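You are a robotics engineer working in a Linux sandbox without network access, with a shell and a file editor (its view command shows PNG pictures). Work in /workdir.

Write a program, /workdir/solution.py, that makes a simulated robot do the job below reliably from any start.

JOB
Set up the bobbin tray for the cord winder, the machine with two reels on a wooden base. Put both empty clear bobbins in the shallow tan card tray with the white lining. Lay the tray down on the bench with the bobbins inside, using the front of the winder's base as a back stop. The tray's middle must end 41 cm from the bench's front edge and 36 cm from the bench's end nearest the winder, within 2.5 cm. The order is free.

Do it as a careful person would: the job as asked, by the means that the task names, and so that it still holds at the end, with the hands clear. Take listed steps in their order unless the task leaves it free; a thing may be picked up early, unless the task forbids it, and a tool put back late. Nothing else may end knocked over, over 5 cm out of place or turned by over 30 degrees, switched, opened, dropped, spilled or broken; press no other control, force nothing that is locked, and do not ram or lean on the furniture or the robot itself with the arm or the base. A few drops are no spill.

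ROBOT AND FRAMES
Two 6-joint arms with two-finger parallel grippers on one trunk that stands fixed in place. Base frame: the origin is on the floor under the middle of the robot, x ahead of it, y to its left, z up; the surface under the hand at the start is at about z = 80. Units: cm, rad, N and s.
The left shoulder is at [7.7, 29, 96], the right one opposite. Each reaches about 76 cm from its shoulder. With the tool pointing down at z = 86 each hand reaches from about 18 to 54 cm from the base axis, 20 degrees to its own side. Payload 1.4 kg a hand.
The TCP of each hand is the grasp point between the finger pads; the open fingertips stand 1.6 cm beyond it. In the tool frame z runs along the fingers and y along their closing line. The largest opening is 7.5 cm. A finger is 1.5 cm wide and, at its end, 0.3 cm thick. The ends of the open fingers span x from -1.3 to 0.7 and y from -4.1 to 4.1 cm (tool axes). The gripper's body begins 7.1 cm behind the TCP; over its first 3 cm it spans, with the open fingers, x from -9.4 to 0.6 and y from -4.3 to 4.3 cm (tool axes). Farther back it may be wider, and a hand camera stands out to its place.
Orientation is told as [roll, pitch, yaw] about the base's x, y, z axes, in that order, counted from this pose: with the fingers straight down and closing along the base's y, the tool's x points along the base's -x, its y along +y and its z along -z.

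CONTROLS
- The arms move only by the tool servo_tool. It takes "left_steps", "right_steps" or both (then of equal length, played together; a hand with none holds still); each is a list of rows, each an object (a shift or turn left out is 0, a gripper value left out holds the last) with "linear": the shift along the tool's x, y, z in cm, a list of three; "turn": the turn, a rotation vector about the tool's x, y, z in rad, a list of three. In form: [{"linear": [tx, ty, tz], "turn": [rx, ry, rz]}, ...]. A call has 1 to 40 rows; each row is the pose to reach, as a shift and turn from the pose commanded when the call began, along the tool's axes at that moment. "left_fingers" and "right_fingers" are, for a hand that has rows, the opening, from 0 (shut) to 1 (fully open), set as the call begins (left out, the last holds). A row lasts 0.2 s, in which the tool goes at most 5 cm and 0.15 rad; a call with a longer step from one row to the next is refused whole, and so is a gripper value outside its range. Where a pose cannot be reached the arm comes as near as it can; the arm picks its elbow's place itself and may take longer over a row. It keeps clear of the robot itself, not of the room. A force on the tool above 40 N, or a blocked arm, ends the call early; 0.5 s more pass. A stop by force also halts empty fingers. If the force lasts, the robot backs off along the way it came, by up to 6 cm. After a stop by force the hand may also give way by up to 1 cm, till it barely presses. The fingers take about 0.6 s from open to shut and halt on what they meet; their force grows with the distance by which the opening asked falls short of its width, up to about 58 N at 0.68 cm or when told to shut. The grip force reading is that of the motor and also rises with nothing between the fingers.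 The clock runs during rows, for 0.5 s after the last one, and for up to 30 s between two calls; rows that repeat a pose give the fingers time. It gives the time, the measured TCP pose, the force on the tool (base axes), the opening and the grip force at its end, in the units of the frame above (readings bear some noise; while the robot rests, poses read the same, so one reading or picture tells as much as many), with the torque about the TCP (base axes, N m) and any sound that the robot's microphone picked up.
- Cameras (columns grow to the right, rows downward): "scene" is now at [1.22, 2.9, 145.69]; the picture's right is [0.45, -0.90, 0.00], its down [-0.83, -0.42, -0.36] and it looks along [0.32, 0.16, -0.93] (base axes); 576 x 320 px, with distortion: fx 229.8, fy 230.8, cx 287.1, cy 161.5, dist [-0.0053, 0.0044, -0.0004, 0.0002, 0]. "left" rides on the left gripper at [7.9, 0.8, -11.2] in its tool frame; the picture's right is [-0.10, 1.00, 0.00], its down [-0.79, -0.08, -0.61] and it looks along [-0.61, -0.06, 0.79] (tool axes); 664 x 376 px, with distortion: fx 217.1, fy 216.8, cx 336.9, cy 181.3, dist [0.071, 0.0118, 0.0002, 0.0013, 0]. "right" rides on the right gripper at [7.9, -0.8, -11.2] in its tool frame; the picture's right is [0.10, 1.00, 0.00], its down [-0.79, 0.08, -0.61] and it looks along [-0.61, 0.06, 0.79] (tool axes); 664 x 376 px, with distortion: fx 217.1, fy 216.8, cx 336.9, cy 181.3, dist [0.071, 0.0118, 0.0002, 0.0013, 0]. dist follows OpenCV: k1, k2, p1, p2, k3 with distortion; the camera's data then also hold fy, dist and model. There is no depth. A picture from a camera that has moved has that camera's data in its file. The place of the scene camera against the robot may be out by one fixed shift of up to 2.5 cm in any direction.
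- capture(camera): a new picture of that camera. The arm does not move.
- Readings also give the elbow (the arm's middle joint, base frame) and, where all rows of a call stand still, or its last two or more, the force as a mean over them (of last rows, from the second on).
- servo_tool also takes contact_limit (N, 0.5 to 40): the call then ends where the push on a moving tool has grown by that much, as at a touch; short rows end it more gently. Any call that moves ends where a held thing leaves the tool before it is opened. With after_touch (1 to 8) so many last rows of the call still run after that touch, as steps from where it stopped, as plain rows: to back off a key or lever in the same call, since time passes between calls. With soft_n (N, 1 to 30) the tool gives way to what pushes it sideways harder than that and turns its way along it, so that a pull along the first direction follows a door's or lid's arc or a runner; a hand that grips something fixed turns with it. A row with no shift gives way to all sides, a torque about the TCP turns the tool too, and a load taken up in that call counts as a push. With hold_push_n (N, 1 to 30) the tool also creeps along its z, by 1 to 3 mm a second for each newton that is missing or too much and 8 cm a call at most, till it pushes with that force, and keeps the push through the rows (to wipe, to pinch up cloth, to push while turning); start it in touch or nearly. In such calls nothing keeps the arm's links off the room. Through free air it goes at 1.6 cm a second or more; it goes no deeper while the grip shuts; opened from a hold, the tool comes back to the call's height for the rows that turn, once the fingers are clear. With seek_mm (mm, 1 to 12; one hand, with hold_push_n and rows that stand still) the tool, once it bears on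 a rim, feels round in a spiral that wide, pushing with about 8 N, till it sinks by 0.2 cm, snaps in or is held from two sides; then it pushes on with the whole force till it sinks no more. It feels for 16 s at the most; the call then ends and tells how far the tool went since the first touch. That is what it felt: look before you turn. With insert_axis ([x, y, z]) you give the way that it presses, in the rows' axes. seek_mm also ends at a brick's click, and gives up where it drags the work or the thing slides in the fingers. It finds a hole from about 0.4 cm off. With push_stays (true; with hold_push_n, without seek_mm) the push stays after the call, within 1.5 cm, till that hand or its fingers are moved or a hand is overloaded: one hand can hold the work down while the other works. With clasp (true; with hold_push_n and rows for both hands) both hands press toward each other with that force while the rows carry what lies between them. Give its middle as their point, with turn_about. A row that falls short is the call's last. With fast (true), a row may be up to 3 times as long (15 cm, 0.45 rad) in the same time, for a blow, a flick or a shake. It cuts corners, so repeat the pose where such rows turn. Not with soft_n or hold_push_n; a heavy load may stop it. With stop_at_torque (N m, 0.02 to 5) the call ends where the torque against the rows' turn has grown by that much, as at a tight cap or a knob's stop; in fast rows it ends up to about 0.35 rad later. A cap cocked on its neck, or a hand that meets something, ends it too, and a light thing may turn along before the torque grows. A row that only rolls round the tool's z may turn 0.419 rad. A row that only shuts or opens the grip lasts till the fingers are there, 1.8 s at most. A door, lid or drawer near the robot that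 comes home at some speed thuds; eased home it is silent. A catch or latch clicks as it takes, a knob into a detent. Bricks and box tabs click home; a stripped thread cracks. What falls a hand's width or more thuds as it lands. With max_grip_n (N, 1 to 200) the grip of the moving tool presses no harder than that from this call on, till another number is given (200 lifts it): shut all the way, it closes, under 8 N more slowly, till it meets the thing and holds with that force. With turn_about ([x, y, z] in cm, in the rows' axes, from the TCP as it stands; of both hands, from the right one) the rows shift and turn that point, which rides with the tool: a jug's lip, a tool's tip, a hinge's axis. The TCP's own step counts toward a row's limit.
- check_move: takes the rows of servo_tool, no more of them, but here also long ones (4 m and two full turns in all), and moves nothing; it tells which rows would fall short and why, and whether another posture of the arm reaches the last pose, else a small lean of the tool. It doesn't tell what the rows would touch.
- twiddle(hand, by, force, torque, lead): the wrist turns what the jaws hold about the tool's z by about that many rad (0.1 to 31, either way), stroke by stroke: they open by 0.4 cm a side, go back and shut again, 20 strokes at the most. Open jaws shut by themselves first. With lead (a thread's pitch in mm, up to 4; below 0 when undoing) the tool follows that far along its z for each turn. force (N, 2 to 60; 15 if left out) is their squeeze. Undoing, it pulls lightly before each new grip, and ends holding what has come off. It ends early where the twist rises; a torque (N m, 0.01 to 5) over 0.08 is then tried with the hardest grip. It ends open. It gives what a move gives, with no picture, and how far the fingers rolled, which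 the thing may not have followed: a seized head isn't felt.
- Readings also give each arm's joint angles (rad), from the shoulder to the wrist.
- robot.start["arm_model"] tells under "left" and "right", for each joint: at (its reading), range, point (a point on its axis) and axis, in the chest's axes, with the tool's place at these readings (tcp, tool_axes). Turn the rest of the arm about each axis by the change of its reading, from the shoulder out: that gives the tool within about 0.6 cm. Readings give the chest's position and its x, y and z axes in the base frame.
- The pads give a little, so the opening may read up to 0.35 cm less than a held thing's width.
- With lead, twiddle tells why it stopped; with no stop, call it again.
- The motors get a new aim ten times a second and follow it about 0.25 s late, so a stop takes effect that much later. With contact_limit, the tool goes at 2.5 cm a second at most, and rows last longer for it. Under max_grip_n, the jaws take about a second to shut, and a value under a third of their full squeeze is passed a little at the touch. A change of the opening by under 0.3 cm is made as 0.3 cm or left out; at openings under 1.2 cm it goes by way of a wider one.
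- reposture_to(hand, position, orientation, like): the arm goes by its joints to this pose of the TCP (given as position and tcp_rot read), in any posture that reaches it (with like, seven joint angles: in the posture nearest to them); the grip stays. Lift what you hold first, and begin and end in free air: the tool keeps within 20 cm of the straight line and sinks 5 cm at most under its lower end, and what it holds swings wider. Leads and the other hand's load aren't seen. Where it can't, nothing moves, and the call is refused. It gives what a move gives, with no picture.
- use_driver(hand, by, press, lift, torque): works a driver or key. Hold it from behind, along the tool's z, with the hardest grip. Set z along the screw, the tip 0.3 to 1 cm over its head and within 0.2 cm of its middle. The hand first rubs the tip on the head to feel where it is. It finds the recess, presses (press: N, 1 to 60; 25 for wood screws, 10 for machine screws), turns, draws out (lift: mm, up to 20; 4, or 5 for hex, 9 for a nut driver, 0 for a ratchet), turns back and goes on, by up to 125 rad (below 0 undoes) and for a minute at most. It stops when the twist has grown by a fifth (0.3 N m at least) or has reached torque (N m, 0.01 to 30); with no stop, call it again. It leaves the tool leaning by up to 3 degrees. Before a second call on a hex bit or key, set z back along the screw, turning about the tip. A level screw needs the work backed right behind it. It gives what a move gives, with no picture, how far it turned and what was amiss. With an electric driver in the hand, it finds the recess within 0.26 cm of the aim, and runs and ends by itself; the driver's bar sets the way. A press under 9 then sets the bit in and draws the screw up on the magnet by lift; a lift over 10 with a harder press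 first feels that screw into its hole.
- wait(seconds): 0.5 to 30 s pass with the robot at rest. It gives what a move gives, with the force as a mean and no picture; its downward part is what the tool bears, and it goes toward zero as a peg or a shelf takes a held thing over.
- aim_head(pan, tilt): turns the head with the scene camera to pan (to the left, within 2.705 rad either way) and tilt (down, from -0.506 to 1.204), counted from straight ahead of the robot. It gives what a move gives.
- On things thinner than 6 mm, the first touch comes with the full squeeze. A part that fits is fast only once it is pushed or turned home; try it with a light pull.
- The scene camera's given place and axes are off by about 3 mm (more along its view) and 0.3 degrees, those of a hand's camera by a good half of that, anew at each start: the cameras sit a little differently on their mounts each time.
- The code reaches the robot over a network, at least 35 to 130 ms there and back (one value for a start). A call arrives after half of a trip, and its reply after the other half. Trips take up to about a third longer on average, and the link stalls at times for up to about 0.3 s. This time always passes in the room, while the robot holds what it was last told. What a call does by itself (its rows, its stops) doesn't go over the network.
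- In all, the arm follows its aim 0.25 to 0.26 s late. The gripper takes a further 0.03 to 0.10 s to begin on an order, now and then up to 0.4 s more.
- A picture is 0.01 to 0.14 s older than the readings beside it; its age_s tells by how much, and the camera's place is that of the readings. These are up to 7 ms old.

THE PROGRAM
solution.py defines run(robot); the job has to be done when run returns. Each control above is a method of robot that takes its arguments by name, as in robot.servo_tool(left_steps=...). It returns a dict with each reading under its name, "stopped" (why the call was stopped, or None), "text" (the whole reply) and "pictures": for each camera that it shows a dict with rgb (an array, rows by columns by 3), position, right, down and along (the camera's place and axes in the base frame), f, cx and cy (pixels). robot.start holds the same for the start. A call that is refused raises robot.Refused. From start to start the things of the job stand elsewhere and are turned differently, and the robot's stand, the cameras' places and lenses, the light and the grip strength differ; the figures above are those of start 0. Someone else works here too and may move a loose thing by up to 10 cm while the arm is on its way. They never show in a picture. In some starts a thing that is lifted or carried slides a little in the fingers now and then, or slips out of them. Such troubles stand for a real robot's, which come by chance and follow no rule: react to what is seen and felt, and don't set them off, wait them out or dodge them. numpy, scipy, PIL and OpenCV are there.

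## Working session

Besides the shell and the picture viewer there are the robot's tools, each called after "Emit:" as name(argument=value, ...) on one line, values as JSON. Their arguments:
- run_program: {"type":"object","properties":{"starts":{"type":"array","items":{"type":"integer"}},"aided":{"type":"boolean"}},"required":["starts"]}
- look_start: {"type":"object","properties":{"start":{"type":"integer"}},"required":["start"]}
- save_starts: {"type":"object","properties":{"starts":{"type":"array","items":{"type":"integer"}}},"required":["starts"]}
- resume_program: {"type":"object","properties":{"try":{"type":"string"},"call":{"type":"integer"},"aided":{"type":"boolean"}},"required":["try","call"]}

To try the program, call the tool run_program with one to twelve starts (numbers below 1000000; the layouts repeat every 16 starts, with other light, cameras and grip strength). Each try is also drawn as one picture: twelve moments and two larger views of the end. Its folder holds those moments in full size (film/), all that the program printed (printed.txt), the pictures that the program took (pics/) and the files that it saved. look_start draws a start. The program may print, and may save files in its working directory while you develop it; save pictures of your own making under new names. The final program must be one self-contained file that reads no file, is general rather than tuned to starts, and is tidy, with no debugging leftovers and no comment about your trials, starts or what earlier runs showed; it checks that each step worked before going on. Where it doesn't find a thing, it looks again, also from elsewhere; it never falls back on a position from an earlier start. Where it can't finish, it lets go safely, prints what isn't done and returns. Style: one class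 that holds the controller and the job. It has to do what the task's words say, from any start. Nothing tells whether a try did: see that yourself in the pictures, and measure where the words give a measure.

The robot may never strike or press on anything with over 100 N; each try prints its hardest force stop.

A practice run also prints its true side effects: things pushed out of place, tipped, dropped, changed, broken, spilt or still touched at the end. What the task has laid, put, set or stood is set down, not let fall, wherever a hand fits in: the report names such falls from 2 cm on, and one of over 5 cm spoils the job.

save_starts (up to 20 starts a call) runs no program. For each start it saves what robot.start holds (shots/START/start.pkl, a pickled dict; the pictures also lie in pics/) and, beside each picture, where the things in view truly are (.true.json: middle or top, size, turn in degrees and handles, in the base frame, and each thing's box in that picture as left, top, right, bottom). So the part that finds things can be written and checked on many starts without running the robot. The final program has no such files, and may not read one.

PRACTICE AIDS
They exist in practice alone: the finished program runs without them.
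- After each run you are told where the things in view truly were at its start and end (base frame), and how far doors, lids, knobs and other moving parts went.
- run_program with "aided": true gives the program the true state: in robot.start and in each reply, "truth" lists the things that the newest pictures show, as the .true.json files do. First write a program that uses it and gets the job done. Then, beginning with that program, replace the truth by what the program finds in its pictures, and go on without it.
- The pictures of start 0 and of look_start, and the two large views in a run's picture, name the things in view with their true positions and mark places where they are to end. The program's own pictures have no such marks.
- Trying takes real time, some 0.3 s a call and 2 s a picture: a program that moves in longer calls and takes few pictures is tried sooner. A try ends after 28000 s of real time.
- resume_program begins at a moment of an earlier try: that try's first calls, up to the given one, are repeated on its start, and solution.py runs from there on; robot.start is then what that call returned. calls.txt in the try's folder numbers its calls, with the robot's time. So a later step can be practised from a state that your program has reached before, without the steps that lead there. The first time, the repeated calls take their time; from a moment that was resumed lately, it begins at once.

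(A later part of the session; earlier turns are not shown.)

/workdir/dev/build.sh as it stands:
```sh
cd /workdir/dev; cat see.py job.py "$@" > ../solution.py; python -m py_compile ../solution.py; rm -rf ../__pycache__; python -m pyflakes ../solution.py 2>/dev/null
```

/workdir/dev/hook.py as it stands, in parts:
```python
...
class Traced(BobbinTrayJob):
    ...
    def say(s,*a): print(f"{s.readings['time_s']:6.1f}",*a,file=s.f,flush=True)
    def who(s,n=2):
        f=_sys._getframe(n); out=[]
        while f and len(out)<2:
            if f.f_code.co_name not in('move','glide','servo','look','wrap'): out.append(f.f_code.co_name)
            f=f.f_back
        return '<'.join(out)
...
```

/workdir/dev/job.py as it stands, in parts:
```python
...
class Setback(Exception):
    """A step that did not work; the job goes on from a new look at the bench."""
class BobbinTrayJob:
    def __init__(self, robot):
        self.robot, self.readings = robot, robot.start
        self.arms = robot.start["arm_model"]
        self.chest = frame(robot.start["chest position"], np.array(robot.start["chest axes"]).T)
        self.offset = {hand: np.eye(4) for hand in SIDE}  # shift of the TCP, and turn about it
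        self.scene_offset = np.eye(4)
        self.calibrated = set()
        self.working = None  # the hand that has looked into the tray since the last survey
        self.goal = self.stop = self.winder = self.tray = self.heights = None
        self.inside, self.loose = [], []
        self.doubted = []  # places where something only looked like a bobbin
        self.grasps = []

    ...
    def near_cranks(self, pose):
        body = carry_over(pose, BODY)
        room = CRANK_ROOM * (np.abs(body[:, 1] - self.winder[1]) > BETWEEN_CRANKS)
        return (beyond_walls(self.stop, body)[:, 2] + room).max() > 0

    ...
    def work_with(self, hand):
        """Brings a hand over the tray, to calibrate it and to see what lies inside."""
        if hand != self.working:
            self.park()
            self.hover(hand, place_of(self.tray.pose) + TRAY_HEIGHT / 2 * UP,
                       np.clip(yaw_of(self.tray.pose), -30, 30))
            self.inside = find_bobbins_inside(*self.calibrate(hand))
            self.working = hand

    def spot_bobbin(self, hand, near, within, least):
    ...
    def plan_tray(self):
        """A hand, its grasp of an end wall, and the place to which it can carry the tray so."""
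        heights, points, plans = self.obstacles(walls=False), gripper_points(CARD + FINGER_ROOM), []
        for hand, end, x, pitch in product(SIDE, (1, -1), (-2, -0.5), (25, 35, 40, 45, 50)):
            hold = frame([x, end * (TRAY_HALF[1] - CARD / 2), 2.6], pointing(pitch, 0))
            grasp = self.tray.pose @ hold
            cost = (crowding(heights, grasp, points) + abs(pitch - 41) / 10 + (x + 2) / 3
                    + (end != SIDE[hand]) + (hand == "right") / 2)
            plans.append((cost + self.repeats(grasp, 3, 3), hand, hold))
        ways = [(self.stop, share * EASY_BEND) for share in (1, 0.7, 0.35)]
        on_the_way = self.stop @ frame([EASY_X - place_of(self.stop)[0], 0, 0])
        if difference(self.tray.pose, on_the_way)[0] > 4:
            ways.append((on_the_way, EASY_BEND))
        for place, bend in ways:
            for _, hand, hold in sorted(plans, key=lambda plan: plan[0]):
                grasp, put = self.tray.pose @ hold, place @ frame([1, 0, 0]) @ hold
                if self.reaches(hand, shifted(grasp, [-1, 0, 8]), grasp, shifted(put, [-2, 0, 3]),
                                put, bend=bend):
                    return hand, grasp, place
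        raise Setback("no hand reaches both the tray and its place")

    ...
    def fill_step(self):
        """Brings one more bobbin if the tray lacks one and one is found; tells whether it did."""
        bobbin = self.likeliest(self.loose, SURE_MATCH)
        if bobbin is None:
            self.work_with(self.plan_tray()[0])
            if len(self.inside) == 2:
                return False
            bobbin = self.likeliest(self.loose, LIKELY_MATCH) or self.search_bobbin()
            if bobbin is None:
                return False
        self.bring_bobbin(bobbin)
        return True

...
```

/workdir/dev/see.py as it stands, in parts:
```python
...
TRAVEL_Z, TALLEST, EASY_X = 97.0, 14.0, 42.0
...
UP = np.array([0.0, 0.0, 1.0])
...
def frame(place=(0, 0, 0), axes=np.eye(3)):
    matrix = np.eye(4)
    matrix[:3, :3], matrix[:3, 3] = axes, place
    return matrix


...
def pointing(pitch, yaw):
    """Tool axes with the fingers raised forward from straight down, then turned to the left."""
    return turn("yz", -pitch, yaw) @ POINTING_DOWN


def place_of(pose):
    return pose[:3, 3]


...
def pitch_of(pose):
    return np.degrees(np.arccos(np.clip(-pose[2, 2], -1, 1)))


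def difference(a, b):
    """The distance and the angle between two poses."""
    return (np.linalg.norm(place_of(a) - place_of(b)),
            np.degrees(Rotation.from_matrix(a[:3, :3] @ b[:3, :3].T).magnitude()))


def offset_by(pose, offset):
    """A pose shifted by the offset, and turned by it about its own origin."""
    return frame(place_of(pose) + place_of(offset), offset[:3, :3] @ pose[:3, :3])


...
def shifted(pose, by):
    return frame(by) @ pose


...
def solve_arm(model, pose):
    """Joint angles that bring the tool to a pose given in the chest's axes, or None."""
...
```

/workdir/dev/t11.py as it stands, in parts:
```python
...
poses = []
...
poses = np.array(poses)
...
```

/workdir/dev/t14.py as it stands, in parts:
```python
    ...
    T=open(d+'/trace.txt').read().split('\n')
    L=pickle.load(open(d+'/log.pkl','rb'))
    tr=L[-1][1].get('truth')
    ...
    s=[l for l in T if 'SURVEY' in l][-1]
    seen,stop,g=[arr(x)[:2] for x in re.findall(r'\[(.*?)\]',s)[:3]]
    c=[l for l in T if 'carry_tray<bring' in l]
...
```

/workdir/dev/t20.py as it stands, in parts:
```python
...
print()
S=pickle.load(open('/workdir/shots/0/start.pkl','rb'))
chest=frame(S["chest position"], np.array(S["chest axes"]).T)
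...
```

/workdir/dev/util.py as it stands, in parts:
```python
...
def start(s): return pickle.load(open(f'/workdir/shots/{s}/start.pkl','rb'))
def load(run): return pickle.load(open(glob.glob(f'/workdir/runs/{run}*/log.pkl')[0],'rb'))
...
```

Emit:
run_program(starts=[119,114,7], aided=true)

```text
start 119: the program ran to its end; ended at 114 s after 96 calls; force stops 0; side effects: none; picture: runs/023_start119/film.png
truly, at the start (base frame, cm): empty bobbin middle [50.1, -10.7, 82.2], turned -5.0 degrees; kraft sample tray top [42.7, 2.6, 80.2], turned -90.0 degrees; empty bobbin middle [47.6, 17.3, 82.2], turned -177.0 degrees; kraft sample tray middle [42.7, 2.6, 81.9], turned -90.0 degrees; packing bench middle [73.8, -60.0, 40.0], turned -90.0 degrees; calculator middle [38.0, 30.0, 81.0], turned -96.0 degrees; order card middle [40.0, -50.0, 80.0], turned -90.0 degrees; rubber stamp middle [50.0, 33.0, 83.9], turned -82.0 degrees; marker pen middle [42.0, -70.0, 80.9], turned -90.0 degrees; wrapped lilac spool middle [57.7, -40.9, 81.4], turned 174.0 degrees; wrapped coral spool middle [58.8, -36.4, 81.4], turned 72.0 degrees; wrapped dusky rose spool middle [59.9, -54.2, 81.5], turned -17.0 degrees; bead jar lid middle [64.0, 33.0, 88.9], turned -80.0 degrees; clear pack of orange cord middle [63.7, -43.6, 81.5], turned -90.0 degrees; bead jar middle [64.0, 33.0, 84.6], turned -80.0 degrees; wrapped ivory spool middle [60.4, -25.7, 81.4], turned 46.0 degrees
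truly, at the end (base frame, cm): empty bobbin middle [42.6, -0.7, 82.5], turned -25.0 degrees; kraft sample tray top [42.7, 2.6, 80.2], turned -90.0 degrees; empty bobbin middle [42.3, 4.9, 82.5], turned -167.0 degrees; kraft sample tray middle [42.7, 2.6, 81.9], turned -90.0 degrees; packing bench middle [73.8, -60.0, 40.0], turned -90.0 degrees; calculator middle [38.0, 30.0, 81.0], turned -96.0 degrees; order card middle [40.0, -50.0, 80.0], turned -90.0 degrees; rubber stamp middle [50.0, 33.0, 83.9], turned -82.0 degrees; wrapped lilac spool middle [57.7, -40.9, 81.4], turned 174.0 degrees; wrapped coral spool middle [58.8, -36.4, 81.4], turned 72.0 degrees; bead jar lid middle [64.0, 33.0, 88.9], turned -80.0 degrees; marker pen middle [42.0, -70.0, 80.9], turned -90.0 degrees; bead jar middle [64.0, 33.0, 84.6], turned -80.0 degrees; wrapped ivory spool middle [60.4, -25.7, 81.4], turned 46.0 degrees; wrapped dusky rose spool middle [59.9, -54.2, 81.5], turned -17.0 degrees; clear pack of orange cord middle [63.7, -43.6, 81.5], turned -90.0 degrees
truly, parts that move: counter reset button slides from 0 (shut) to 2 (open) mm: -0 at the start, -0 to -0 on the way, -0 at the end; winder crank turns from 0 (shut) to 360 (open) degrees: 0 at the start, 0 to 0 on the way, 0 at the end; supply reel crank turns from 0 (shut) to 360 (open) degrees: 0 at the start, 0 to 0 on the way, 0 at the end
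Setback: no hand reaches both the tray and its place.
Setback: no hand reaches both the tray and its place.
Setback: no hand reaches both the tray and its place.
Setback: no hand reaches both the tray and its place.
Setback: no hand reaches both the tray and its place.
Not done: 1 of the 2 bobbins seen in the tray.
Not done: the tray is not at its place against the winder's base.

start 114: the program ran to its end; ended at 171 s after 125 calls; force stops 0; side effects: none; picture: runs/023_start114/film.png
truly, at the start (base frame, cm): empty bobbin middle [50.6, -16.3, 82.2], turned 1.0 degrees; kraft sample tray top [42.3, -4.2, 80.2], turned -90.0 degrees; empty bobbin middle [49.1, 20.6, 82.2], turned 74.0 degrees; kraft sample tray middle [42.3, -4.2, 81.9], turned -90.0 degrees; packing bench middle [73.8, -60.0, 40.0], turned -90.0 degrees; order card middle [40.0, -50.0, 80.0], turned -90.0 degrees; calculator middle [38.0, 30.0, 81.0], turned -96.0 degrees; marker pen middle [42.0, -70.0, 80.9], turned -90.0 degrees; rubber stamp middle [50.0, 33.0, 83.9], turned -82.0 degrees; wrapped lilac spool middle [57.7, -40.9, 81.4], turned 174.0 degrees; wrapped coral spool middle [58.8, -36.4, 81.4], turned 72.0 degrees; wrapped dusky rose spool middle [59.9, -54.2, 81.5], turned -17.0 degrees; clear pack of orange cord middle [63.7, -43.6, 81.5], turned -90.0 degrees
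truly, at the end (base frame, cm): empty bobbin middle [70.0, -2.0, 82.5], turned -12.0 degrees; kraft sample tray top [70.1, 3.3, 80.2], turned -90.0 degrees; empty bobbin middle [69.3, 5.3, 82.5], turned 62.0 degrees; kraft sample tray middle [70.2, 3.3, 81.9], turned -90.0 degrees; packing bench middle [73.8, -60.0, 40.0], turned -90.0 degrees; calculator middle [38.0, 30.0, 81.0], turned -96.0 degrees; order card middle [40.0, -50.0, 80.0], turned -90.0 degrees; rubber stamp middle [50.0, 33.0, 83.9], turned -82.0 degrees; wrapped lilac spool middle [57.7, -40.9, 81.4], turned 174.0 degrees; wrapped coral spool middle [58.8, -36.4, 81.4], turned 72.0 degrees; bead jar lid middle [64.0, 33.0, 88.9], turned -80.0 degrees; marker pen middle [42.0, -70.0, 80.9], turned -90.0 degrees; bead jar middle [64.0, 33.0, 84.6], turned -80.0 degrees; wrapped ivory spool middle [60.4, -25.7, 81.4], turned 46.0 degrees; wrapped dusky rose spool middle [59.9, -54.2, 81.5], turned -17.0 degrees; clear pack of orange cord middle [63.7, -43.6, 81.5], turned -90.0 degrees
truly, parts that move: winder crank turns from 0 (shut) to 360 (open) degrees: 0 at the start, 0 to 0 on the way, 0 at the end; counter reset button slides from 0 (shut) to 2 (open) mm: -0 at the start, -0 to -0 on the way, -0 at the end; supply reel crank turns from 0 (shut) to 360 (open) degrees: 0 at the start, 0 to 0 on the way, 0 at the end
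Done: both bobbins are in the tray, 1.3 cm from the asked place.

start 7: the program ran to its end; ended at 112 s after 90 calls; force stops 0; side effects: none; picture: runs/023_start7/film.png
truly, at the start (base frame, cm): empty bobbin middle [50.1, -10.7, 82.2], turned -5.0 degrees; kraft sample tray top [42.7, 2.6, 80.2], turned -90.0 degrees; empty bobbin middle [47.6, 17.3, 82.2], turned -177.0 degrees; kraft sample tray middle [42.7, 2.6, 81.9], turned -90.0 degrees; packing bench middle [73.8, -60.0, 40.0], turned -90.0 degrees; order card middle [40.0, -50.0, 80.0], turned -90.0 degrees; calculator middle [38.0, 30.0, 81.0], turned -96.0 degrees; rubber stamp middle [50.0, 33.0, 83.9], turned -82.0 degrees; marker pen middle [42.0, -70.0, 80.9], turned -90.0 degrees; wrapped lilac spool middle [57.7, -40.9, 81.4], turned 174.0 degrees; wrapped coral spool middle [58.8, -36.4, 81.4], turned 72.0 degrees; wrapped dusky rose spool middle [59.9, -54.2, 81.5], turned -17.0 degrees; bead jar lid middle [64.0, 33.0, 88.9], turned -80.0 degrees; clear pack of orange cord middle [63.7, -43.6, 81.5], turned -90.0 degrees; bead jar middle [64.0, 33.0, 84.6], turned -80.0 degrees; wrapped ivory spool middle [60.4, -25.7, 81.4], turned 46.0 degrees
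truly, at the end (base frame, cm): empty bobbin middle [42.6, -0.4, 82.5], turned -25.0 degrees; kraft sample tray top [42.7, 2.6, 80.2], turned -90.0 degrees; empty bobbin middle [42.5, 5.1, 82.5], turned -167.0 degrees; kraft sample tray middle [42.7, 2.6, 81.9], turned -90.0 degrees; packing bench middle [73.8, -60.0, 40.0], turned -90.0 degrees; calculator middle [38.0, 30.0, 81.0], turned -96.0 degrees; order card middle [40.0, -50.0, 80.0], turned -90.0 degrees; rubber stamp middle [50.0, 33.0, 83.9], turned -82.0 degrees; wrapped lilac spool middle [57.7, -40.9, 81.4], turned 174.0 degrees; wrapped coral spool middle [58.8, -36.4, 81.4], turned 72.0 degrees; bead jar lid middle [64.0, 33.0, 88.9], turned -80.0 degrees; wrapped ivory spool middle [60.4, -25.7, 81.4], turned 46.0 degrees; marker pen middle [42.0, -70.0, 80.9], turned -90.0 degrees; bead jar middle [64.0, 33.0, 84.6], turned -80.0 degrees; wrapped dusky rose spool middle [59.9, -54.2, 81.5], turned -17.0 degrees; blossom twin pack middle [63.5, -31.1, 81.4], turned -52.0 degrees
truly, parts that move: counter reset button slides from 0 (shut) to 2 (open) mm: -0 at the start, -0 to -0 on the way, -0 at the end; winder crank turns from 0 (shut) to 360 (open) degrees: 0 at the start, 0 to 0 on the way, 0 at the end; supply reel crank turns from 0 (shut) to 360 (open) degrees: 0 at the start, 0 to 0 on the way, 0 at the end
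Setback: no hand reaches both the tray and its place.
Setback: no hand reaches both the tray and its place.
Setback: no hand reaches both the tray and its place.
Setback: no hand reaches both the tray and its place.
Setback: no hand reaches both the tray and its place.
Not done: 1 of the 2 bobbins seen in the tray.
Not done: the tray is not at its place against the winder's base.
```

```bash
cd /workdir/dev && cp job_v3.py job.py && cp see_v3.py see.py && python - <<'EOF'
a=open('job.py').read()
old=a[a.index("        on_the_way = self.stop @"):a.index("        raise Setback(\"no hand reaches both")]
new='''        # The last few centimetres, a slide on the bench, may be made with the arm at full stretch.
        ways = [(self.stop, stretch) for stretch in range(6)]
        on_the_way = self.stop @ frame([EASY_X - place_of(self.stop)[0], 0, 0])
        if difference(self.tray.pose, on_the_way)[0] > 4:
            ways.insert(3, (on_the_way, 0))
        for (place, stretch), (_, hand, hold) in product(ways, sorted(plans, key=lambda p: p[0])):
            grasp, put = self.tray.pose @ hold, place @ frame([1, 0, 0]) @ hold
            easy = shifted(put, [-stretch, 0, 0])
            if not self.near_cranks(put) and self.reaches(hand, shifted(grasp, 8 * UP), grasp,
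                                                          shifted(easy, 3 * UP), easy):
                return hand, grasp, place
'''
a=a.replace(old,new)
a=a.replace('''        self.working = None  # the hand that has looked into the tray since the last survey
''','''        self.latest = "left"  # the hand that last looked into the tray
        self.working = None  # that hand, till the hands are parked
''')
a=a.replace('''            self.working = hand
''','''            self.working = self.latest = hand
''')
a=a.replace("self.work_with(self.plan_tray()[0])","self.work_with(self.latest)")
open('job.py','w').write(a)
EOF
diff job_v3.py job.py; awk 'length>100' job.py
cat > sc_far.py <<'EOF'

def scenario(j):
    # development: forbid the best holds so that the arm has to stretch
    old=j.reaches
    def reaches(hand,*poses):
        tray='plan_tray' in j.who() and len(poses)==4
        if tray and pitch_of(poses[-1])>46: return False
        t=_time.process_time()
        r=old(hand,*poses)
        if tray and r:
            j.say('   reach',hand,place_of(poses[-1]),f"p{pitch_of(poses[-1]):.0f}")
        return r
    j.reaches=reaches
    globals()['ROUNDS']=7
EOF
cd .. && sh dev/build.sh hook.py sc_far.py
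```

```text
17c17,18
<         self.working = None  # the hand that has looked into the tray since the last survey
---
>         self.latest = "left"  # the hand that last looked into the tray
>         self.working = None  # that hand, till the hands are parked
223c224
<             self.working = hand
---
>             self.working = self.latest = hand
332a334,335
>         # The last few centimetres, a slide on the bench, may be made with the arm at full stretch.
>         ways = [(self.stop, stretch) for stretch in range(6)]
334,338c337,344
<         for place in (self.stop, on_the_way):
<             for _, hand, hold in sorted(plans, key=lambda plan: plan[0]):
<                 grasp, put = self.tray.pose @ hold, place @ frame([1, 0, 0]) @ hold
<                 if self.reaches(hand, shifted(grasp, 8 * UP), grasp, shifted(put, 3 * UP), put):
<                     return hand, grasp, place
---
>         if difference(self.tray.pose, on_the_way)[0] > 4:
>             ways.insert(3, (on_the_way, 0))
>         for (place, stretch), (_, hand, hold) in product(ways, sorted(plans, key=lambda p: p[0])):
>             grasp, put = self.tray.pose @ hold, place @ frame([1, 0, 0]) @ hold
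>             easy = shifted(put, [-stretch, 0, 0])
>             if not self.near_cranks(put) and self.reaches(hand, shifted(grasp, 8 * UP), grasp,
>                                                           shifted(easy, 3 * UP), easy):
>                 return hand, grasp, place
453c459
<             self.work_with(self.plan_tray()[0])
---
>             self.work_with(self.latest)
```

Emit:
run_program(starts=[119,7], aided=true)

```text
start 119: the program ran to its end; ended at 222 s after 173 calls; force stops 0; side effects: none; picture: runs/024_start119/film.png
truly, at the start (base frame, cm): empty bobbin middle [50.1, -10.7, 82.2], turned -5.0 degrees; kraft sample tray top [42.7, 2.6, 80.2], turned -90.0 degrees; empty bobbin middle [47.6, 17.3, 82.2], turned -177.0 degrees; kraft sample tray middle [42.7, 2.6, 81.9], turned -90.0 degrees; packing bench middle [73.8, -60.0, 40.0], turned -90.0 degrees; calculator middle [38.0, 30.0, 81.0], turned -96.0 degrees; order card middle [40.0, -50.0, 80.0], turned -90.0 degrees; rubber stamp middle [50.0, 33.0, 83.9], turned -82.0 degrees; marker pen middle [42.0, -70.0, 80.9], turned -90.0 degrees; wrapped lilac spool middle [57.7, -40.9, 81.4], turned 174.0 degrees; wrapped coral spool middle [58.8, -36.4, 81.4], turned 72.0 degrees; wrapped dusky rose spool middle [59.9, -54.2, 81.5], turned -17.0 degrees; bead jar lid middle [64.0, 33.0, 88.9], turned -80.0 degrees; clear pack of orange cord middle [63.7, -43.6, 81.5], turned -90.0 degrees; bead jar middle [64.0, 33.0, 84.6], turned -80.0 degrees; wrapped ivory spool middle [60.4, -25.7, 81.4], turned 46.0 degrees
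truly, at the end (base frame, cm): empty bobbin middle [69.9, 1.3, 82.5], turned -25.0 degrees; kraft sample tray top [70.2, 4.3, 80.2], turned -90.0 degrees; empty bobbin middle [70.0, 6.4, 82.5], turned -167.0 degrees; kraft sample tray middle [70.2, 4.3, 81.9], turned -90.0 degrees; packing bench middle [73.8, -60.0, 40.0], turned -90.0 degrees; calculator middle [38.0, 30.0, 81.0], turned -96.0 degrees; order card middle [40.0, -50.0, 80.0], turned -90.0 degrees; rubber stamp middle [50.0, 33.0, 83.9], turned -82.0 degrees; wrapped lilac spool middle [57.7, -40.9, 81.4], turned 174.0 degrees; wrapped coral spool middle [58.8, -36.4, 81.4], turned 72.0 degrees; bead jar lid middle [64.0, 33.0, 88.9], turned -80.0 degrees; marker pen middle [42.0, -70.0, 80.9], turned -90.0 degrees; bead jar middle [64.0, 33.0, 84.6], turned -80.0 degrees; wrapped ivory spool middle [60.4, -25.7, 81.4], turned 46.0 degrees; wrapped dusky rose spool middle [59.9, -54.2, 81.5], turned -17.0 degrees; clear pack of orange cord middle [63.7, -43.6, 81.5], turned -90.0 degrees
truly, parts that move: counter reset button slides from 0 (shut) to 2 (open) mm: -0 at the start, -0 to -0 on the way, -0 at the end; winder crank turns from 0 (shut) to 360 (open) degrees: 0 at the start, 0 to 0 on the way, 0 at the end; supply reel crank turns from 0 (shut) to 360 (open) degrees: 0 at the start, 0 to 0 on the way, 0 at the end; left cone cupboard door turns from 0 (shut) to 108 (open) degrees: 0 at the start, 0 to 0 on the way, 0 at the end
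Setback: no bobbin is where one was expected.
Done: both bobbins are in the tray, 1.2 cm from the asked place.

start 7: the program ran to its end; ended at 151 s after 115 calls; force stops 6, the hardest at 40 N; side effects: sample tray is still touched; picture: runs/024_start7/film.png
truly, at the start (base frame, cm): empty bobbin middle [50.1, -10.7, 82.2], turned -5.0 degrees; kraft sample tray top [42.7, 2.6, 80.2], turned -90.0 degrees; empty bobbin middle [47.6, 17.3, 82.2], turned -177.0 degrees; kraft sample tray middle [42.7, 2.6, 81.9], turned -90.0 degrees; packing bench middle [73.8, -60.0, 40.0], turned -90.0 degrees; order card middle [40.0, -50.0, 80.0], turned -90.0 degrees; calculator middle [38.0, 30.0, 81.0], turned -96.0 degrees; rubber stamp middle [50.0, 33.0, 83.9], turned -82.0 degrees; marker pen middle [42.0, -70.0, 80.9], turned -90.0 degrees; wrapped lilac spool middle [57.7, -40.9, 81.4], turned 174.0 degrees; wrapped coral spool middle [58.8, -36.4, 81.4], turned 72.0 degrees; wrapped dusky rose spool middle [59.9, -54.2, 81.5], turned -17.0 degrees; bead jar lid middle [64.0, 33.0, 88.9], turned -80.0 degrees; clear pack of orange cord middle [63.7, -43.6, 81.5], turned -90.0 degrees; bead jar middle [64.0, 33.0, 84.6], turned -80.0 degrees; wrapped ivory spool middle [60.4, -25.7, 81.4], turned 46.0 degrees
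truly, at the end (base frame, cm): empty bobbin middle [70.2, 1.0, 82.4], turned -25.0 degrees; kraft sample tray top [70.2, 4.2, 80.2], turned -90.0 degrees; empty bobbin middle [69.6, 6.6, 82.4], turned -167.0 degrees; kraft sample tray middle [70.2, 4.2, 81.9], turned -90.0 degrees; packing bench middle [73.8, -60.0, 40.0], turned -90.0 degrees; counter reset button middle [79.6, 12.0, 94.4], slid to -0.0 (shut 0.0, open 0.2); supply reel crank middle [81.1, 24.5, 92.8], turned to 0.0 degrees (shut 0.0, open 360.0); bead jar middle [64.0, 33.0, 84.6], turned -80.0 degrees; winder crank middle [81.1, -0.5, 92.8], turned to 0.0 degrees (shut 0.0, open 360.0); bead jar lid middle [64.0, 33.0, 88.9], turned -80.0 degrees; rubber stamp middle [50.0, 33.0, 83.9], turned -82.0 degrees; order card middle [40.0, -50.0, 80.0], turned -90.0 degrees; pumpkin cord spool middle [99.6, 10.0, 84.2], turned -95.0 degrees; coral cord spool middle [99.5, 20.8, 84.2], turned -86.0 degrees; lemon cord spool middle [99.5, 4.6, 84.2], turned -83.0 degrees; blue cord cone middle [65.5, -20.0, 86.2], turned -90.0 degrees
truly, parts that move: counter reset button slides from 0 (shut) to 2 (open) mm: -0 at the start, -0 to -0 on the way, -0 at the end; winder crank turns from 0 (shut) to 360 (open) degrees: 0 at the start, 0 to 0 on the way, 0 at the end; supply reel crank turns from 0 (shut) to 360 (open) degrees: 0 at the start, 0 to 0 on the way, 0 at the end
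Setback: a move was stopped: stopped in row 4 (left hand): the force on the tool passed its limit at 40 N (the readings are from after the stop); the commanded pose is now the measured one.
Setback: a move was stopped: stopped in row 1 (left hand): the arm was blocked (hand on something outside); the commanded pose is now the measured one.
Setback: a move was stopped: stopped in row 1 (left hand): the force on the tool passed its limit at 40 N (the readings are from after the stop); the commanded pose is now the measured one.
Setback: a move was stopped: stopped in row 1 (left hand): the force on the tool passed its limit at 40 N (the readings are from after the stop); the commanded pose is now the measured one.
Setback: a move was stopped: stopped in row 1 (left hand): the force on the tool passed its limit at 40 N (the readings are from after the stop); the commanded pose is now the measured one.
Not checked: a move was stopped: stopped in row 1 (left hand): the force on the tool passed its limit at 40 N (the readings are from after the stop); the commanded pose is now the measured one.
Not done: the tray is not at its place against the winder's base.
```

```bash
cd /workdir && grep -E "reach |carry_tray|set_down|bring_tray|withdraw|SETBACK|fingers" runs/024_start7/trace.txt | tail -34 | cut -c1-190; echo; grep -E "reach |carry_tray|set_down|bring_tray|withdraw|SETBACK|SURVEY" runs/024_start119/trace.txt | tail -22 | cut -c1-190
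```

```text
 104.4    reach left [67.42 11.19 82.6 ] p45
 107.0   fingers left 2.6 -> 2.62 0.0
 109.0   bring_tray<run left [39.45 10.01 90.6 ] p45 y-0 err [-0.03 -0.44 -0.33] 1.2 F [2.9, -3.4, -0.1] gap 2.62  
 110.0   bring_tray<run left [39.45 10.01 90.6 ] p45 y-0 err [-0.06  0.07  0.06] 0.4 F [4.1, -4.6, 1.2] gap 2.62  
 112.3   bring_tray<run left [40.45 10.01 86.1 ] p45 y-0 err [0.17 0.1  0.68] 1.4 F [-0.6, -1.1, 2.4] gap 2.62  
 113.4   bring_tray<run left [40.45 10.01 86.1 ] p45 y-0 err [ 0.    0.02 -0.18] 0.6 F [-2.5, 3.9, 1.6] gap 2.62  
 115.0   bring_tray<run left [40.45 10.01 82.6 ] p45 y-0 err [0.07 0.01 0.07] 0.4 F [0.1, 0.5, 2.8] gap 2.62  
 117.1   fingers left 0 -> 0.23 30.5
 118.5   carry_tray<bring_tray left [40.54 10.14 85.6 ] p45 y-0 err [-0.55  0.46 -1.26] 1.8 F [0.5, 0.5, -3.3] gap 0.23  
 119.7   carry_tray<bring_tray left [40.54 10.14 85.6 ] p45 y-0 err [-0.06 -0.01  0.02] 0.6 F [-0.6, 0.2, -2.7] gap 0.23  
 120.8   carry_tray<bring_tray left [40.59 12.13 85.4 ] p45 y-0 err [ 0.07 -0.27  0.3 ] 0.5 F [5.0, -4.1, -1.5] gap 0.23  
 126.0   carry_tray<bring_tray left [66.52 11.9  85.4 ] p45 y-0 err [-0.   -0.14  1.33] 1.5 F [-7.8, 1.8, -1.0] gap 0.23  
 127.2   carry_tray<bring_tray left [66.52 11.9  85.4 ] p45 y-0 err [ 0.05 -0.05 -0.12] 0.5 F [-10.1, 2.5, -0.9] gap 0.23  
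 128.2   set_down<carry_tray left [66.52 11.9  85.28] p45 y-0 err [ 0.07 -0.   -0.34] 0.3 F [-5.5, 1.2, -0.3] gap 0.23  
 129.5   set_down<carry_tray left [66.52 11.9  82.4 ] p45 y-0 err [0.18 0.01 1.08] 0.7 F [-0.2, -1.4, 2.0] gap 0.23  
 130.7   set_down<carry_tray left [66.52 11.9  82.4 ] p45 y-0 err [ 0.26 -0.01  0.32] 0.9 F [6.3, -2.4, 1.9] gap 0.23  
 132.6   carry_tray<bring_tray left [69.22 11.88 82.72] p45 y-0 err [-2.15 -0.02 -0.3 ] 5.4 F [-6.0, -0.3, 6.0] gap 0.23  
 134.4   carry_tray<bring_tray left [69.22 11.88 82.72] p45 y-0 err [-0.54 -0.47  3.3 ] 0.9 F [-9.6, -0.5, 16.6] gap 0.25  
 134.4 SETBACK the left hand stayed 3.4 cm short of a pose
 135.4   set_down<bring_tray left [68.68 11.41 86.02] p45 y-0 err [-1.56  0.46 -3.43] 5.5 F [-10.1, -0.9, 12.5] gap 0.25  
 136.8   set_down<bring_tray left [68.68 11.41 86.02] p45 y-0 err [-0.01 -0.04 -0.27] 0.4 F [17.5, -8.6, 18.6] gap 0.23  
 137.9 SETBACK a move was stopped: stopped in row 3 (left hand): the force on the tool passed its limit at 40 N (the readings are from after the stop); the commanded pose is now the measured
 137.9   set_down<bring_tray left [68.68 11.41 82.6 ] p45 y-0 err [ 1.28 -0.53  6.7 ] 5.4 F [2.7, -1.6, 7.0] gap 0.23  stopped in row 3 (left hand): the force on the tool passed its limit at
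 141.7 SETBACK a move was stopped: stopped in row 4 (left hand): the force on the tool passed its limit at 40 N (the readings are from after the stop); the commanded pose is now the measured
 142.4 SETBACK a move was stopped: stopped in row 1 (left hand): the arm was blocked (hand on something outside); the commanded pose is now the measured one
 142.4   withdraw<park left [66.02 12.2  82.87] p38 y1 err [ 1.16 -0.3  -0.32] 2.7 F [-61.5, 19.8, 6.9] gap 2.62  stopped in row 1 (left hand): the arm was blocked (hand on something outside
 146.4 SETBACK a move was stopped: stopped in row 1 (left hand): the force on the tool passed its limit at 40 N (the readings are from after the stop); the commanded pose is now the measured
 146.4   withdraw<park left [66.78 11.9  84.55] p40 y1 err [-0.26  0.18 -3.19] 3.0 F [-109.0, 36.3, 5.8] gap 2.62  stopped in row 1 (left hand): the force on the tool passed its limit at 40 
 148.7 SETBACK a move was stopped: stopped in row 1 (left hand): the force on the tool passed its limit at 40 N (the readings are from after the stop); the commanded pose is now the measured
 148.7   withdraw<park left [66.12 12.08 83.36] p39 y4 err [ 0.38 -0.03 -1.94] 4.7 F [-114.0, 39.4, 4.1] gap 2.62  stopped in row 1 (left hand): the force on the tool passed its limit at 40 
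 149.8 SETBACK a move was stopped: stopped in row 1 (left hand): the force on the tool passed its limit at 40 N (the readings are from after the stop); the commanded pose is now the measured
 149.8   withdraw<park left [66.1  12.05 83.42] p42 y6 err [ 0.4  -0.05 -1.93] 2.9 F [-111.7, 41.1, 6.5] gap 2.62  stopped in row 1 (left hand): the force on the tool passed its limit at 40 
 150.9 SETBACK a move was stopped: stopped in row 1 (left hand): the force on the tool passed its limit at 40 N (the readings are from after the stop); the commanded pose is now the measured
 150.9   withdraw<park left [66.1  12.   83.49] p44 y8 err [ 1.81  0.44 -1.61] 7.3 F [-97.2, 36.8, 6.3] gap 2.62  stopped in row 1 (left hand): the force on the tool passed its limit at 40 N

 166.0    reach left [68.55 12.32 82.6 ] p45
 170.7   bring_tray<run left [40.81 11.16 90.6 ] p45 y-0 err [-0.28 -0.83 -0.49] 1.5 F [4.6, -4.7, -0.3] gap 2.59  
 171.7   bring_tray<run left [40.81 11.16 90.6 ] p45 y-0 err [0.01 0.11 0.02] 0.3 F [0.9, -1.9, -2.1] gap 2.59  
 173.8   bring_tray<run left [41.81 11.16 86.1 ] p45 y-0 err [0.25 0.22 0.9 ] 1.3 F [0.8, -1.0, 3.3] gap 2.59  
 174.7   bring_tray<run left [41.81 11.16 86.1 ] p45 y-0 err [-0.06  0.11 -0.28] 0.5 F [-0.3, -0.2, 0.3] gap 2.59  
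 175.7   bring_tray<run left [41.81 11.16 86.1 ] p45 y-0 err [-0.05 -0.05 -0.26] 0.4 F [0.6, 0.4, -1.0] gap 2.59  
 177.2   bring_tray<run left [41.81 11.16 82.6 ] p45 y-0 err [ 0.16 -0.22  0.32] 0.6 F [-0.2, -0.8, 3.4] gap 2.59  
 178.1   bring_tray<run left [41.81 11.16 82.6 ] p45 y-0 err [ 0.03  0.06 -0.08] 0.3 F [-1.3, -0.6, 1.4] gap 2.59  
 181.8   carry_tray<bring_tray left [41.81 11.19 85.5 ] p45 y0 err [-0.67  0.59 -1.21] 2.3 F [-0.5, 0.0, -3.8] gap 0.22  
 182.9   carry_tray<bring_tray left [41.81 11.19 85.5 ] p45 y0 err [-0.08  0.06 -0.03] 0.5 F [-0.1, -0.9, -2.3] gap 0.22  
 184.1   carry_tray<bring_tray left [41.79 12.9  85.3 ] p45 y0 err [ 0.31 -0.23  0.24] 0.6 F [2.8, -3.9, -1.8] gap 0.22  
 189.2   carry_tray<bring_tray left [67.56 12.9  85.3 ] p45 y0 err [ 0.06 -0.22  1.3 ] 1.6 F [-17.1, 4.5, -1.7] gap 0.22  
 190.4   carry_tray<bring_tray left [67.56 12.9  85.3 ] p45 y0 err [ 0.12 -0.05  0.16] 0.3 F [-11.8, 3.5, -0.6] gap 0.22  
 191.3   set_down<carry_tray left [67.56 12.9  85.46] p45 y0 err [ 0.03 -0.04 -0.11] 0.3 F [0.4, -1.4, 0.4] gap 0.22  
 192.8   set_down<carry_tray left [67.56 12.9  82.3 ] p45 y0 err [ 0.21 -0.08  0.51] 0.2 F [6.1, -1.5, 0.4] gap 0.22  
 193.8   set_down<carry_tray left [67.56 12.9  82.3 ] p45 y0 err [ 0.39 -0.12  0.18] 1.2 F [5.7, -2.9, 3.7] gap 0.25  
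 195.5   carry_tray<bring_tray left [70.26 12.9  82.48] p45 y0 err [-2.67  0.34 -2.75] 7.3 F [4.6, -2.5, 1.5] gap 0.25  
 197.9   carry_tray<bring_tray left [70.26 12.9  82.48] p45 y0 err [-0.39 -0.32  0.22] 0.9 F [-3.3, -0.7, 0.9] gap 0.25  
 200.8   withdraw<park left [71.22 12.58 86.16] p50 y0 err [ 0.39  0.05 -0.6 ] 0.8 F [6.8, -2.0, -1.7] gap 2.63  
 203.3   withdraw<park left [57.83 13.   97.  ] p50 y0 err [-0.33  0.53 -0.57] 1.3 F [-2.1, 2.0, -4.8] gap 2.63  
 209.7 SURVEY tray [71.31  4.27 80.  ] 0.3 m0.77 stop [71.55  3.79 80.  ] goal [70.17  3.79 80.  ] [ 61.71 -25.79  81.46]L49 m0.70
 221.5 SURVEY tray [71.32  4.27 80.  ] 0.3 m0.77 stop [71.55  3.79 80.  ] goal [70.17  3.79 80.  ] [ 61.74 -25.81  81.45]L48 m0.70
```

View /workdir/runs/024_start7/film.png

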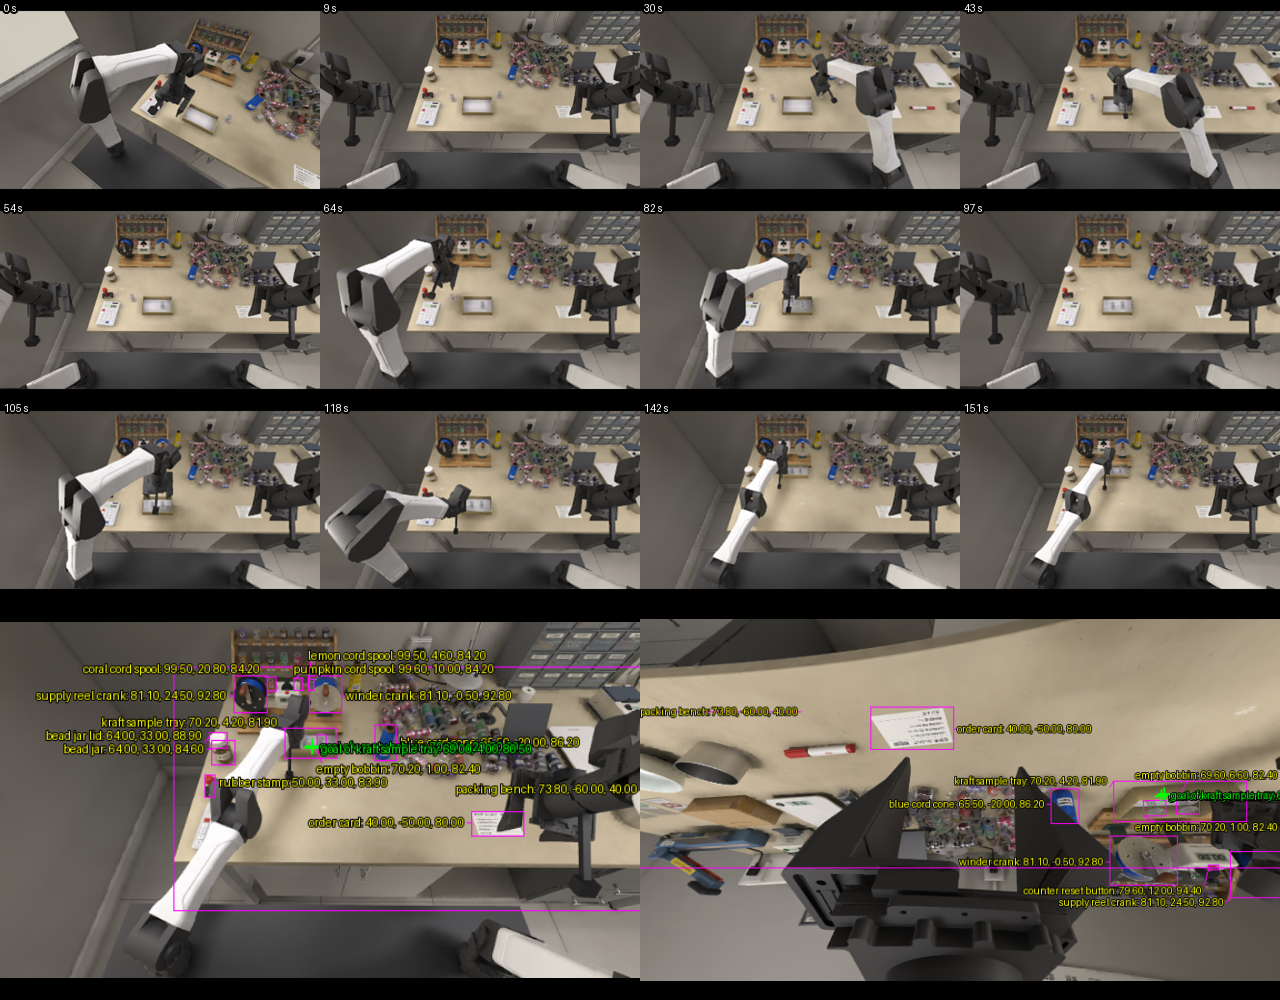

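```bash
cd /workdir && grep -E "reach |carry_tray|set_down<carry_tray|withdraw|SETBACK|SURVEY" runs/023_start114/trace.txt | tail -18 | cut -c1-190; python - <<'EOF'
import glob,re,pickle,numpy as np,sys
sys.path.insert(0,'/workdir/dev')
from see import *
# elbow bend at the final slide's target, for all far-bench tries so far
for d in sorted(glob.glob('/workdir/runs/0*')):
    try: T=open(d+'/trace.txt').read().split('\n'); L=pickle.load(open(d+'/log.pkl','rb'))
    except Exception: continue
    c=[l for l in T if 'carry_tray<bring' in l]
    if not c: continue
    m=re.search(r'(left|right) \[(.*?)\] p(\d+) y(-?\d+) err (\[.*?\]) (\S+) F (\[.*?\])',c[-1])
    if not m: continue
    hand=m.group(1); p=np.array(list(map(float,m.group(2).split())))
    if p[0]<60: continue
    S=pickle.load(open('/workdir/shots/0/start.pkl','rb')); chest=frame(S["chest position"], np.array(S["chest axes"]).T)
    offs=[e[1]['offset'] for e in L if e[0].startswith(hand) and 'offset' in e[1]]
    cal=[l for l in T[:T.index(c[-1])] if 'CAL '+hand in l][-1]
    a,b=[np.array(list(map(float,x.split()))) for x in re.findall(r'\[(.*?)\]',cal)]
    R=Rotation.from_rotvec(np.radians(b)).as_matrix()
    pose=offset_by(frame(p,pointing(int(m.group(3)),0)),frame(-a,R.T))
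    q=solve_arm(S['arm_model'][hand],np.linalg.inv(chest)@pose)
    e=None if q is None else round(q[3]-0.035,2)
    if e is None or e<0.85: print(d[-12:],hand,p,m.group(3),'e',e,m.group(5),m.group(6),m.group(7))
EOF
```

```text
 110.7    reach left [70.55 13.31 82.6 ] p45 0.6 [np.float64(1.97), np.float64(2.08), np.float64(0.85), np.float64(0.64)]
 126.4   carry_tray<bring_tray left [41.35  5.29 85.5 ] p45 y-0 err [-0.49  0.63 -1.5 ] 2.6 F [0.6, -0.3, -2.5] gap 0.24  
 127.6   carry_tray<bring_tray left [41.35  5.29 85.5 ] p45 y-0 err [-0.1   0.2  -0.15] 0.5 F [-0.3, -0.6, -2.6] gap 0.24  
 129.8   carry_tray<bring_tray left [41.37 13.84 85.3 ] p45 y-0 err [ 0.2  -0.36  0.32] 0.9 F [1.4, -1.5, -1.0] gap 0.24  
 135.0   carry_tray<bring_tray left [67.55 13.84 85.3 ] p45 y-0 err [ 0.01 -0.42  1.19] 1.4 F [-8.5, 2.8, -1.9] gap 0.24  
 136.2   carry_tray<bring_tray left [67.55 13.84 85.3 ] p45 y-0 err [ 0.08 -0.07  0.34] 0.3 F [-5.6, 2.0, 0.2] gap 0.24  
 137.3   set_down<carry_tray left [67.55 13.84 85.64] p45 y-0 err [0.13 0.09 0.  ] 0.1 F [0.3, 0.4, 0.8] gap 0.24  
 138.9   set_down<carry_tray left [67.55 13.84 82.3 ] p45 y-0 err [ 0.29 -0.02  0.63] 0.7 F [6.3, -2.9, 2.5] gap 0.24  
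 139.9   set_down<carry_tray left [67.55 13.84 82.3 ] p45 y-0 err [ 0.41 -0.08  0.62] 1.5 F [-6.8, 2.1, 2.6] gap 0.24  
 141.7   carry_tray<bring_tray left [70.25 13.84 82.92] p45 y-0 err [-0.49 -0.17  0.08] 0.8 F [-12.2, 3.6, 2.6] gap 0.24  
 142.9   carry_tray<bring_tray left [70.25 13.84 82.92] p45 y-0 err [-0.43 -0.16  0.09] 0.9 F [-8.4, 0.9, 5.9] gap 0.24  
 146.0   withdraw<park left [69.75 13.99 84.62] p45 y-0 err [ 0.11  0.08 -2.14] 0.9 F [7.6, -3.2, -1.1] gap 2.64  
 147.4   withdraw<park left [69.75 13.99 84.62] p45 y-0 err [-0.46  0.16 -0.81] 1.6 F [-1.5, 0.1, -2.1] gap 2.64  
 148.4   withdraw<park left [69.75 13.99 84.62] p45 y-0 err [-0.04  0.04  0.12] 0.2 F [0.5, 0.0, -1.7] gap 2.64  
 151.2   withdraw<park left [57.63 14.16 97.  ] p45 y-0 err [ 0.47 -0.08  0.58] 1.2 F [3.9, -1.2, -0.6] gap 2.64  
 157.8 SURVEY tray [71.33  4.3  80.  ] 0.5 m0.75 stop [71.55  4.78 80.  ] goal [70.14  4.78 80.  ] [ 61.76 -24.74  81.45]L50 m0.78
 157.8    reach left [70.55 13.31 82.6 ] p45 0.6 [np.float64(0.65), np.float64(0.77), np.float64(0.82), np.float64(0.61)]
 170.6 SURVEY tray [71.34  4.3  80.  ] 0.3 m0.74 stop [71.55  4.78 80.  ] goal [70.14  4.78 80.  ] [ 61.78 -24.75  81.46]L49 m0.77
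s/006_start1 right [ 65.29 -14.5   82.53] 35 e 0.62 [-0.28  0.17  0.1 ] 0.7 [-11.0, -1.6, 1.5]
s/006_start3 left [66.19  8.72 82.42] 45 e 0.72 [-0.57 -0.13  0.05] 1.1 [-9.8, 2.9, 5.2]
s/006_start6 left [60.18  2.28 82.31] 35 e 0.84 [-0.54 -0.08  0.15] 1.4 [-13.6, 4.8, 3.2]
s/006_start7 left [69.09 11.23 83.12] 50 e 0.73 [-1.1  -0.28 -0.07] 2.8 [-17.8, 1.1, 10.1]
s/008_start0 left [65.89  2.35 82.75] 45 e 0.8 [-0.46 -0.12  0.12] 1.2 [-10.2, 3.2, 4.4]
s/008_start1 left [63.06  2.66 82.7 ] 50 e 0.72 [-0.33 -0.32 -0.01] 0.8 [-10.4, 4.8, 1.3]
s/008_start5 left [66.09  3.34 82.32] 45 e 0.76 [-0.8   0.01  0.16] 2.0 [-11.4, 3.6, 5.4]
/011_start12 left [64.75  4.31 82.52] 45 e 0.77 [-0.68 -0.04  0.22] 2.0 [-13.5, 5.0, 5.0]
s/011_start9 left [62.73  6.7  82.38] 45 e 0.83 [-0.89 -0.21  0.17] 2.1 [-8.3, 1.1, 6.4]
/015_start18 left [68.59 12.91 82.76] 50 e 0.71 [-0.47 -0.11  0.17] 1.1 [-16.8, 3.5, 5.7]
/015_start19 left [64.31  6.1  82.51] 44 e 0.8 [-0.6  -0.1   0.08] 1.4 [-12.9, 3.0, 3.9]
/015_start23 left [69.12 14.37 82.63] 50 e 0.72 [-1.   -0.3   0.14] 2.6 [-20.2, 3.3, 6.6]
/018_start19 left [64.28  5.86 82.47] 45 e 0.84 [-0.46  0.03  0.11] 1.4 [-6.9, 1.0, 3.9]
/019_start33 left [62.65  4.07 82.49] 50 e 0.81 [-0.65  0.01  0.16] 1.5 [-7.3, 0.8, 5.5]
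/019_start34 left [68.7  14.06 82.61] 45 e 0.72 [-0.66 -0.17  0.06] 1.4 [-13.1, 2.6, 4.4]
021_start119 left [70.22 12.87 82.56] 50 e 0.78 [-0.8  -0.41  0.04] 2.5 [-19.3, 3.2, 6.0]
023_start114 left [70.25 13.84 82.92] 45 e 0.7 [-0.43 -0.16  0.09] 0.9 [-8.4, 0.9, 5.9]
024_start119 left [70.26 12.9  82.48] 45 e 0.41 [-0.39 -0.32  0.22] 0.9 [-3.3, -0.7, 0.9]
s/024_start7 left [69.22 11.88 82.72] 45 e 0.4 [-0.54 -0.47  3.3 ] 0.9 [-9.6, -0.5, 16.6]
```

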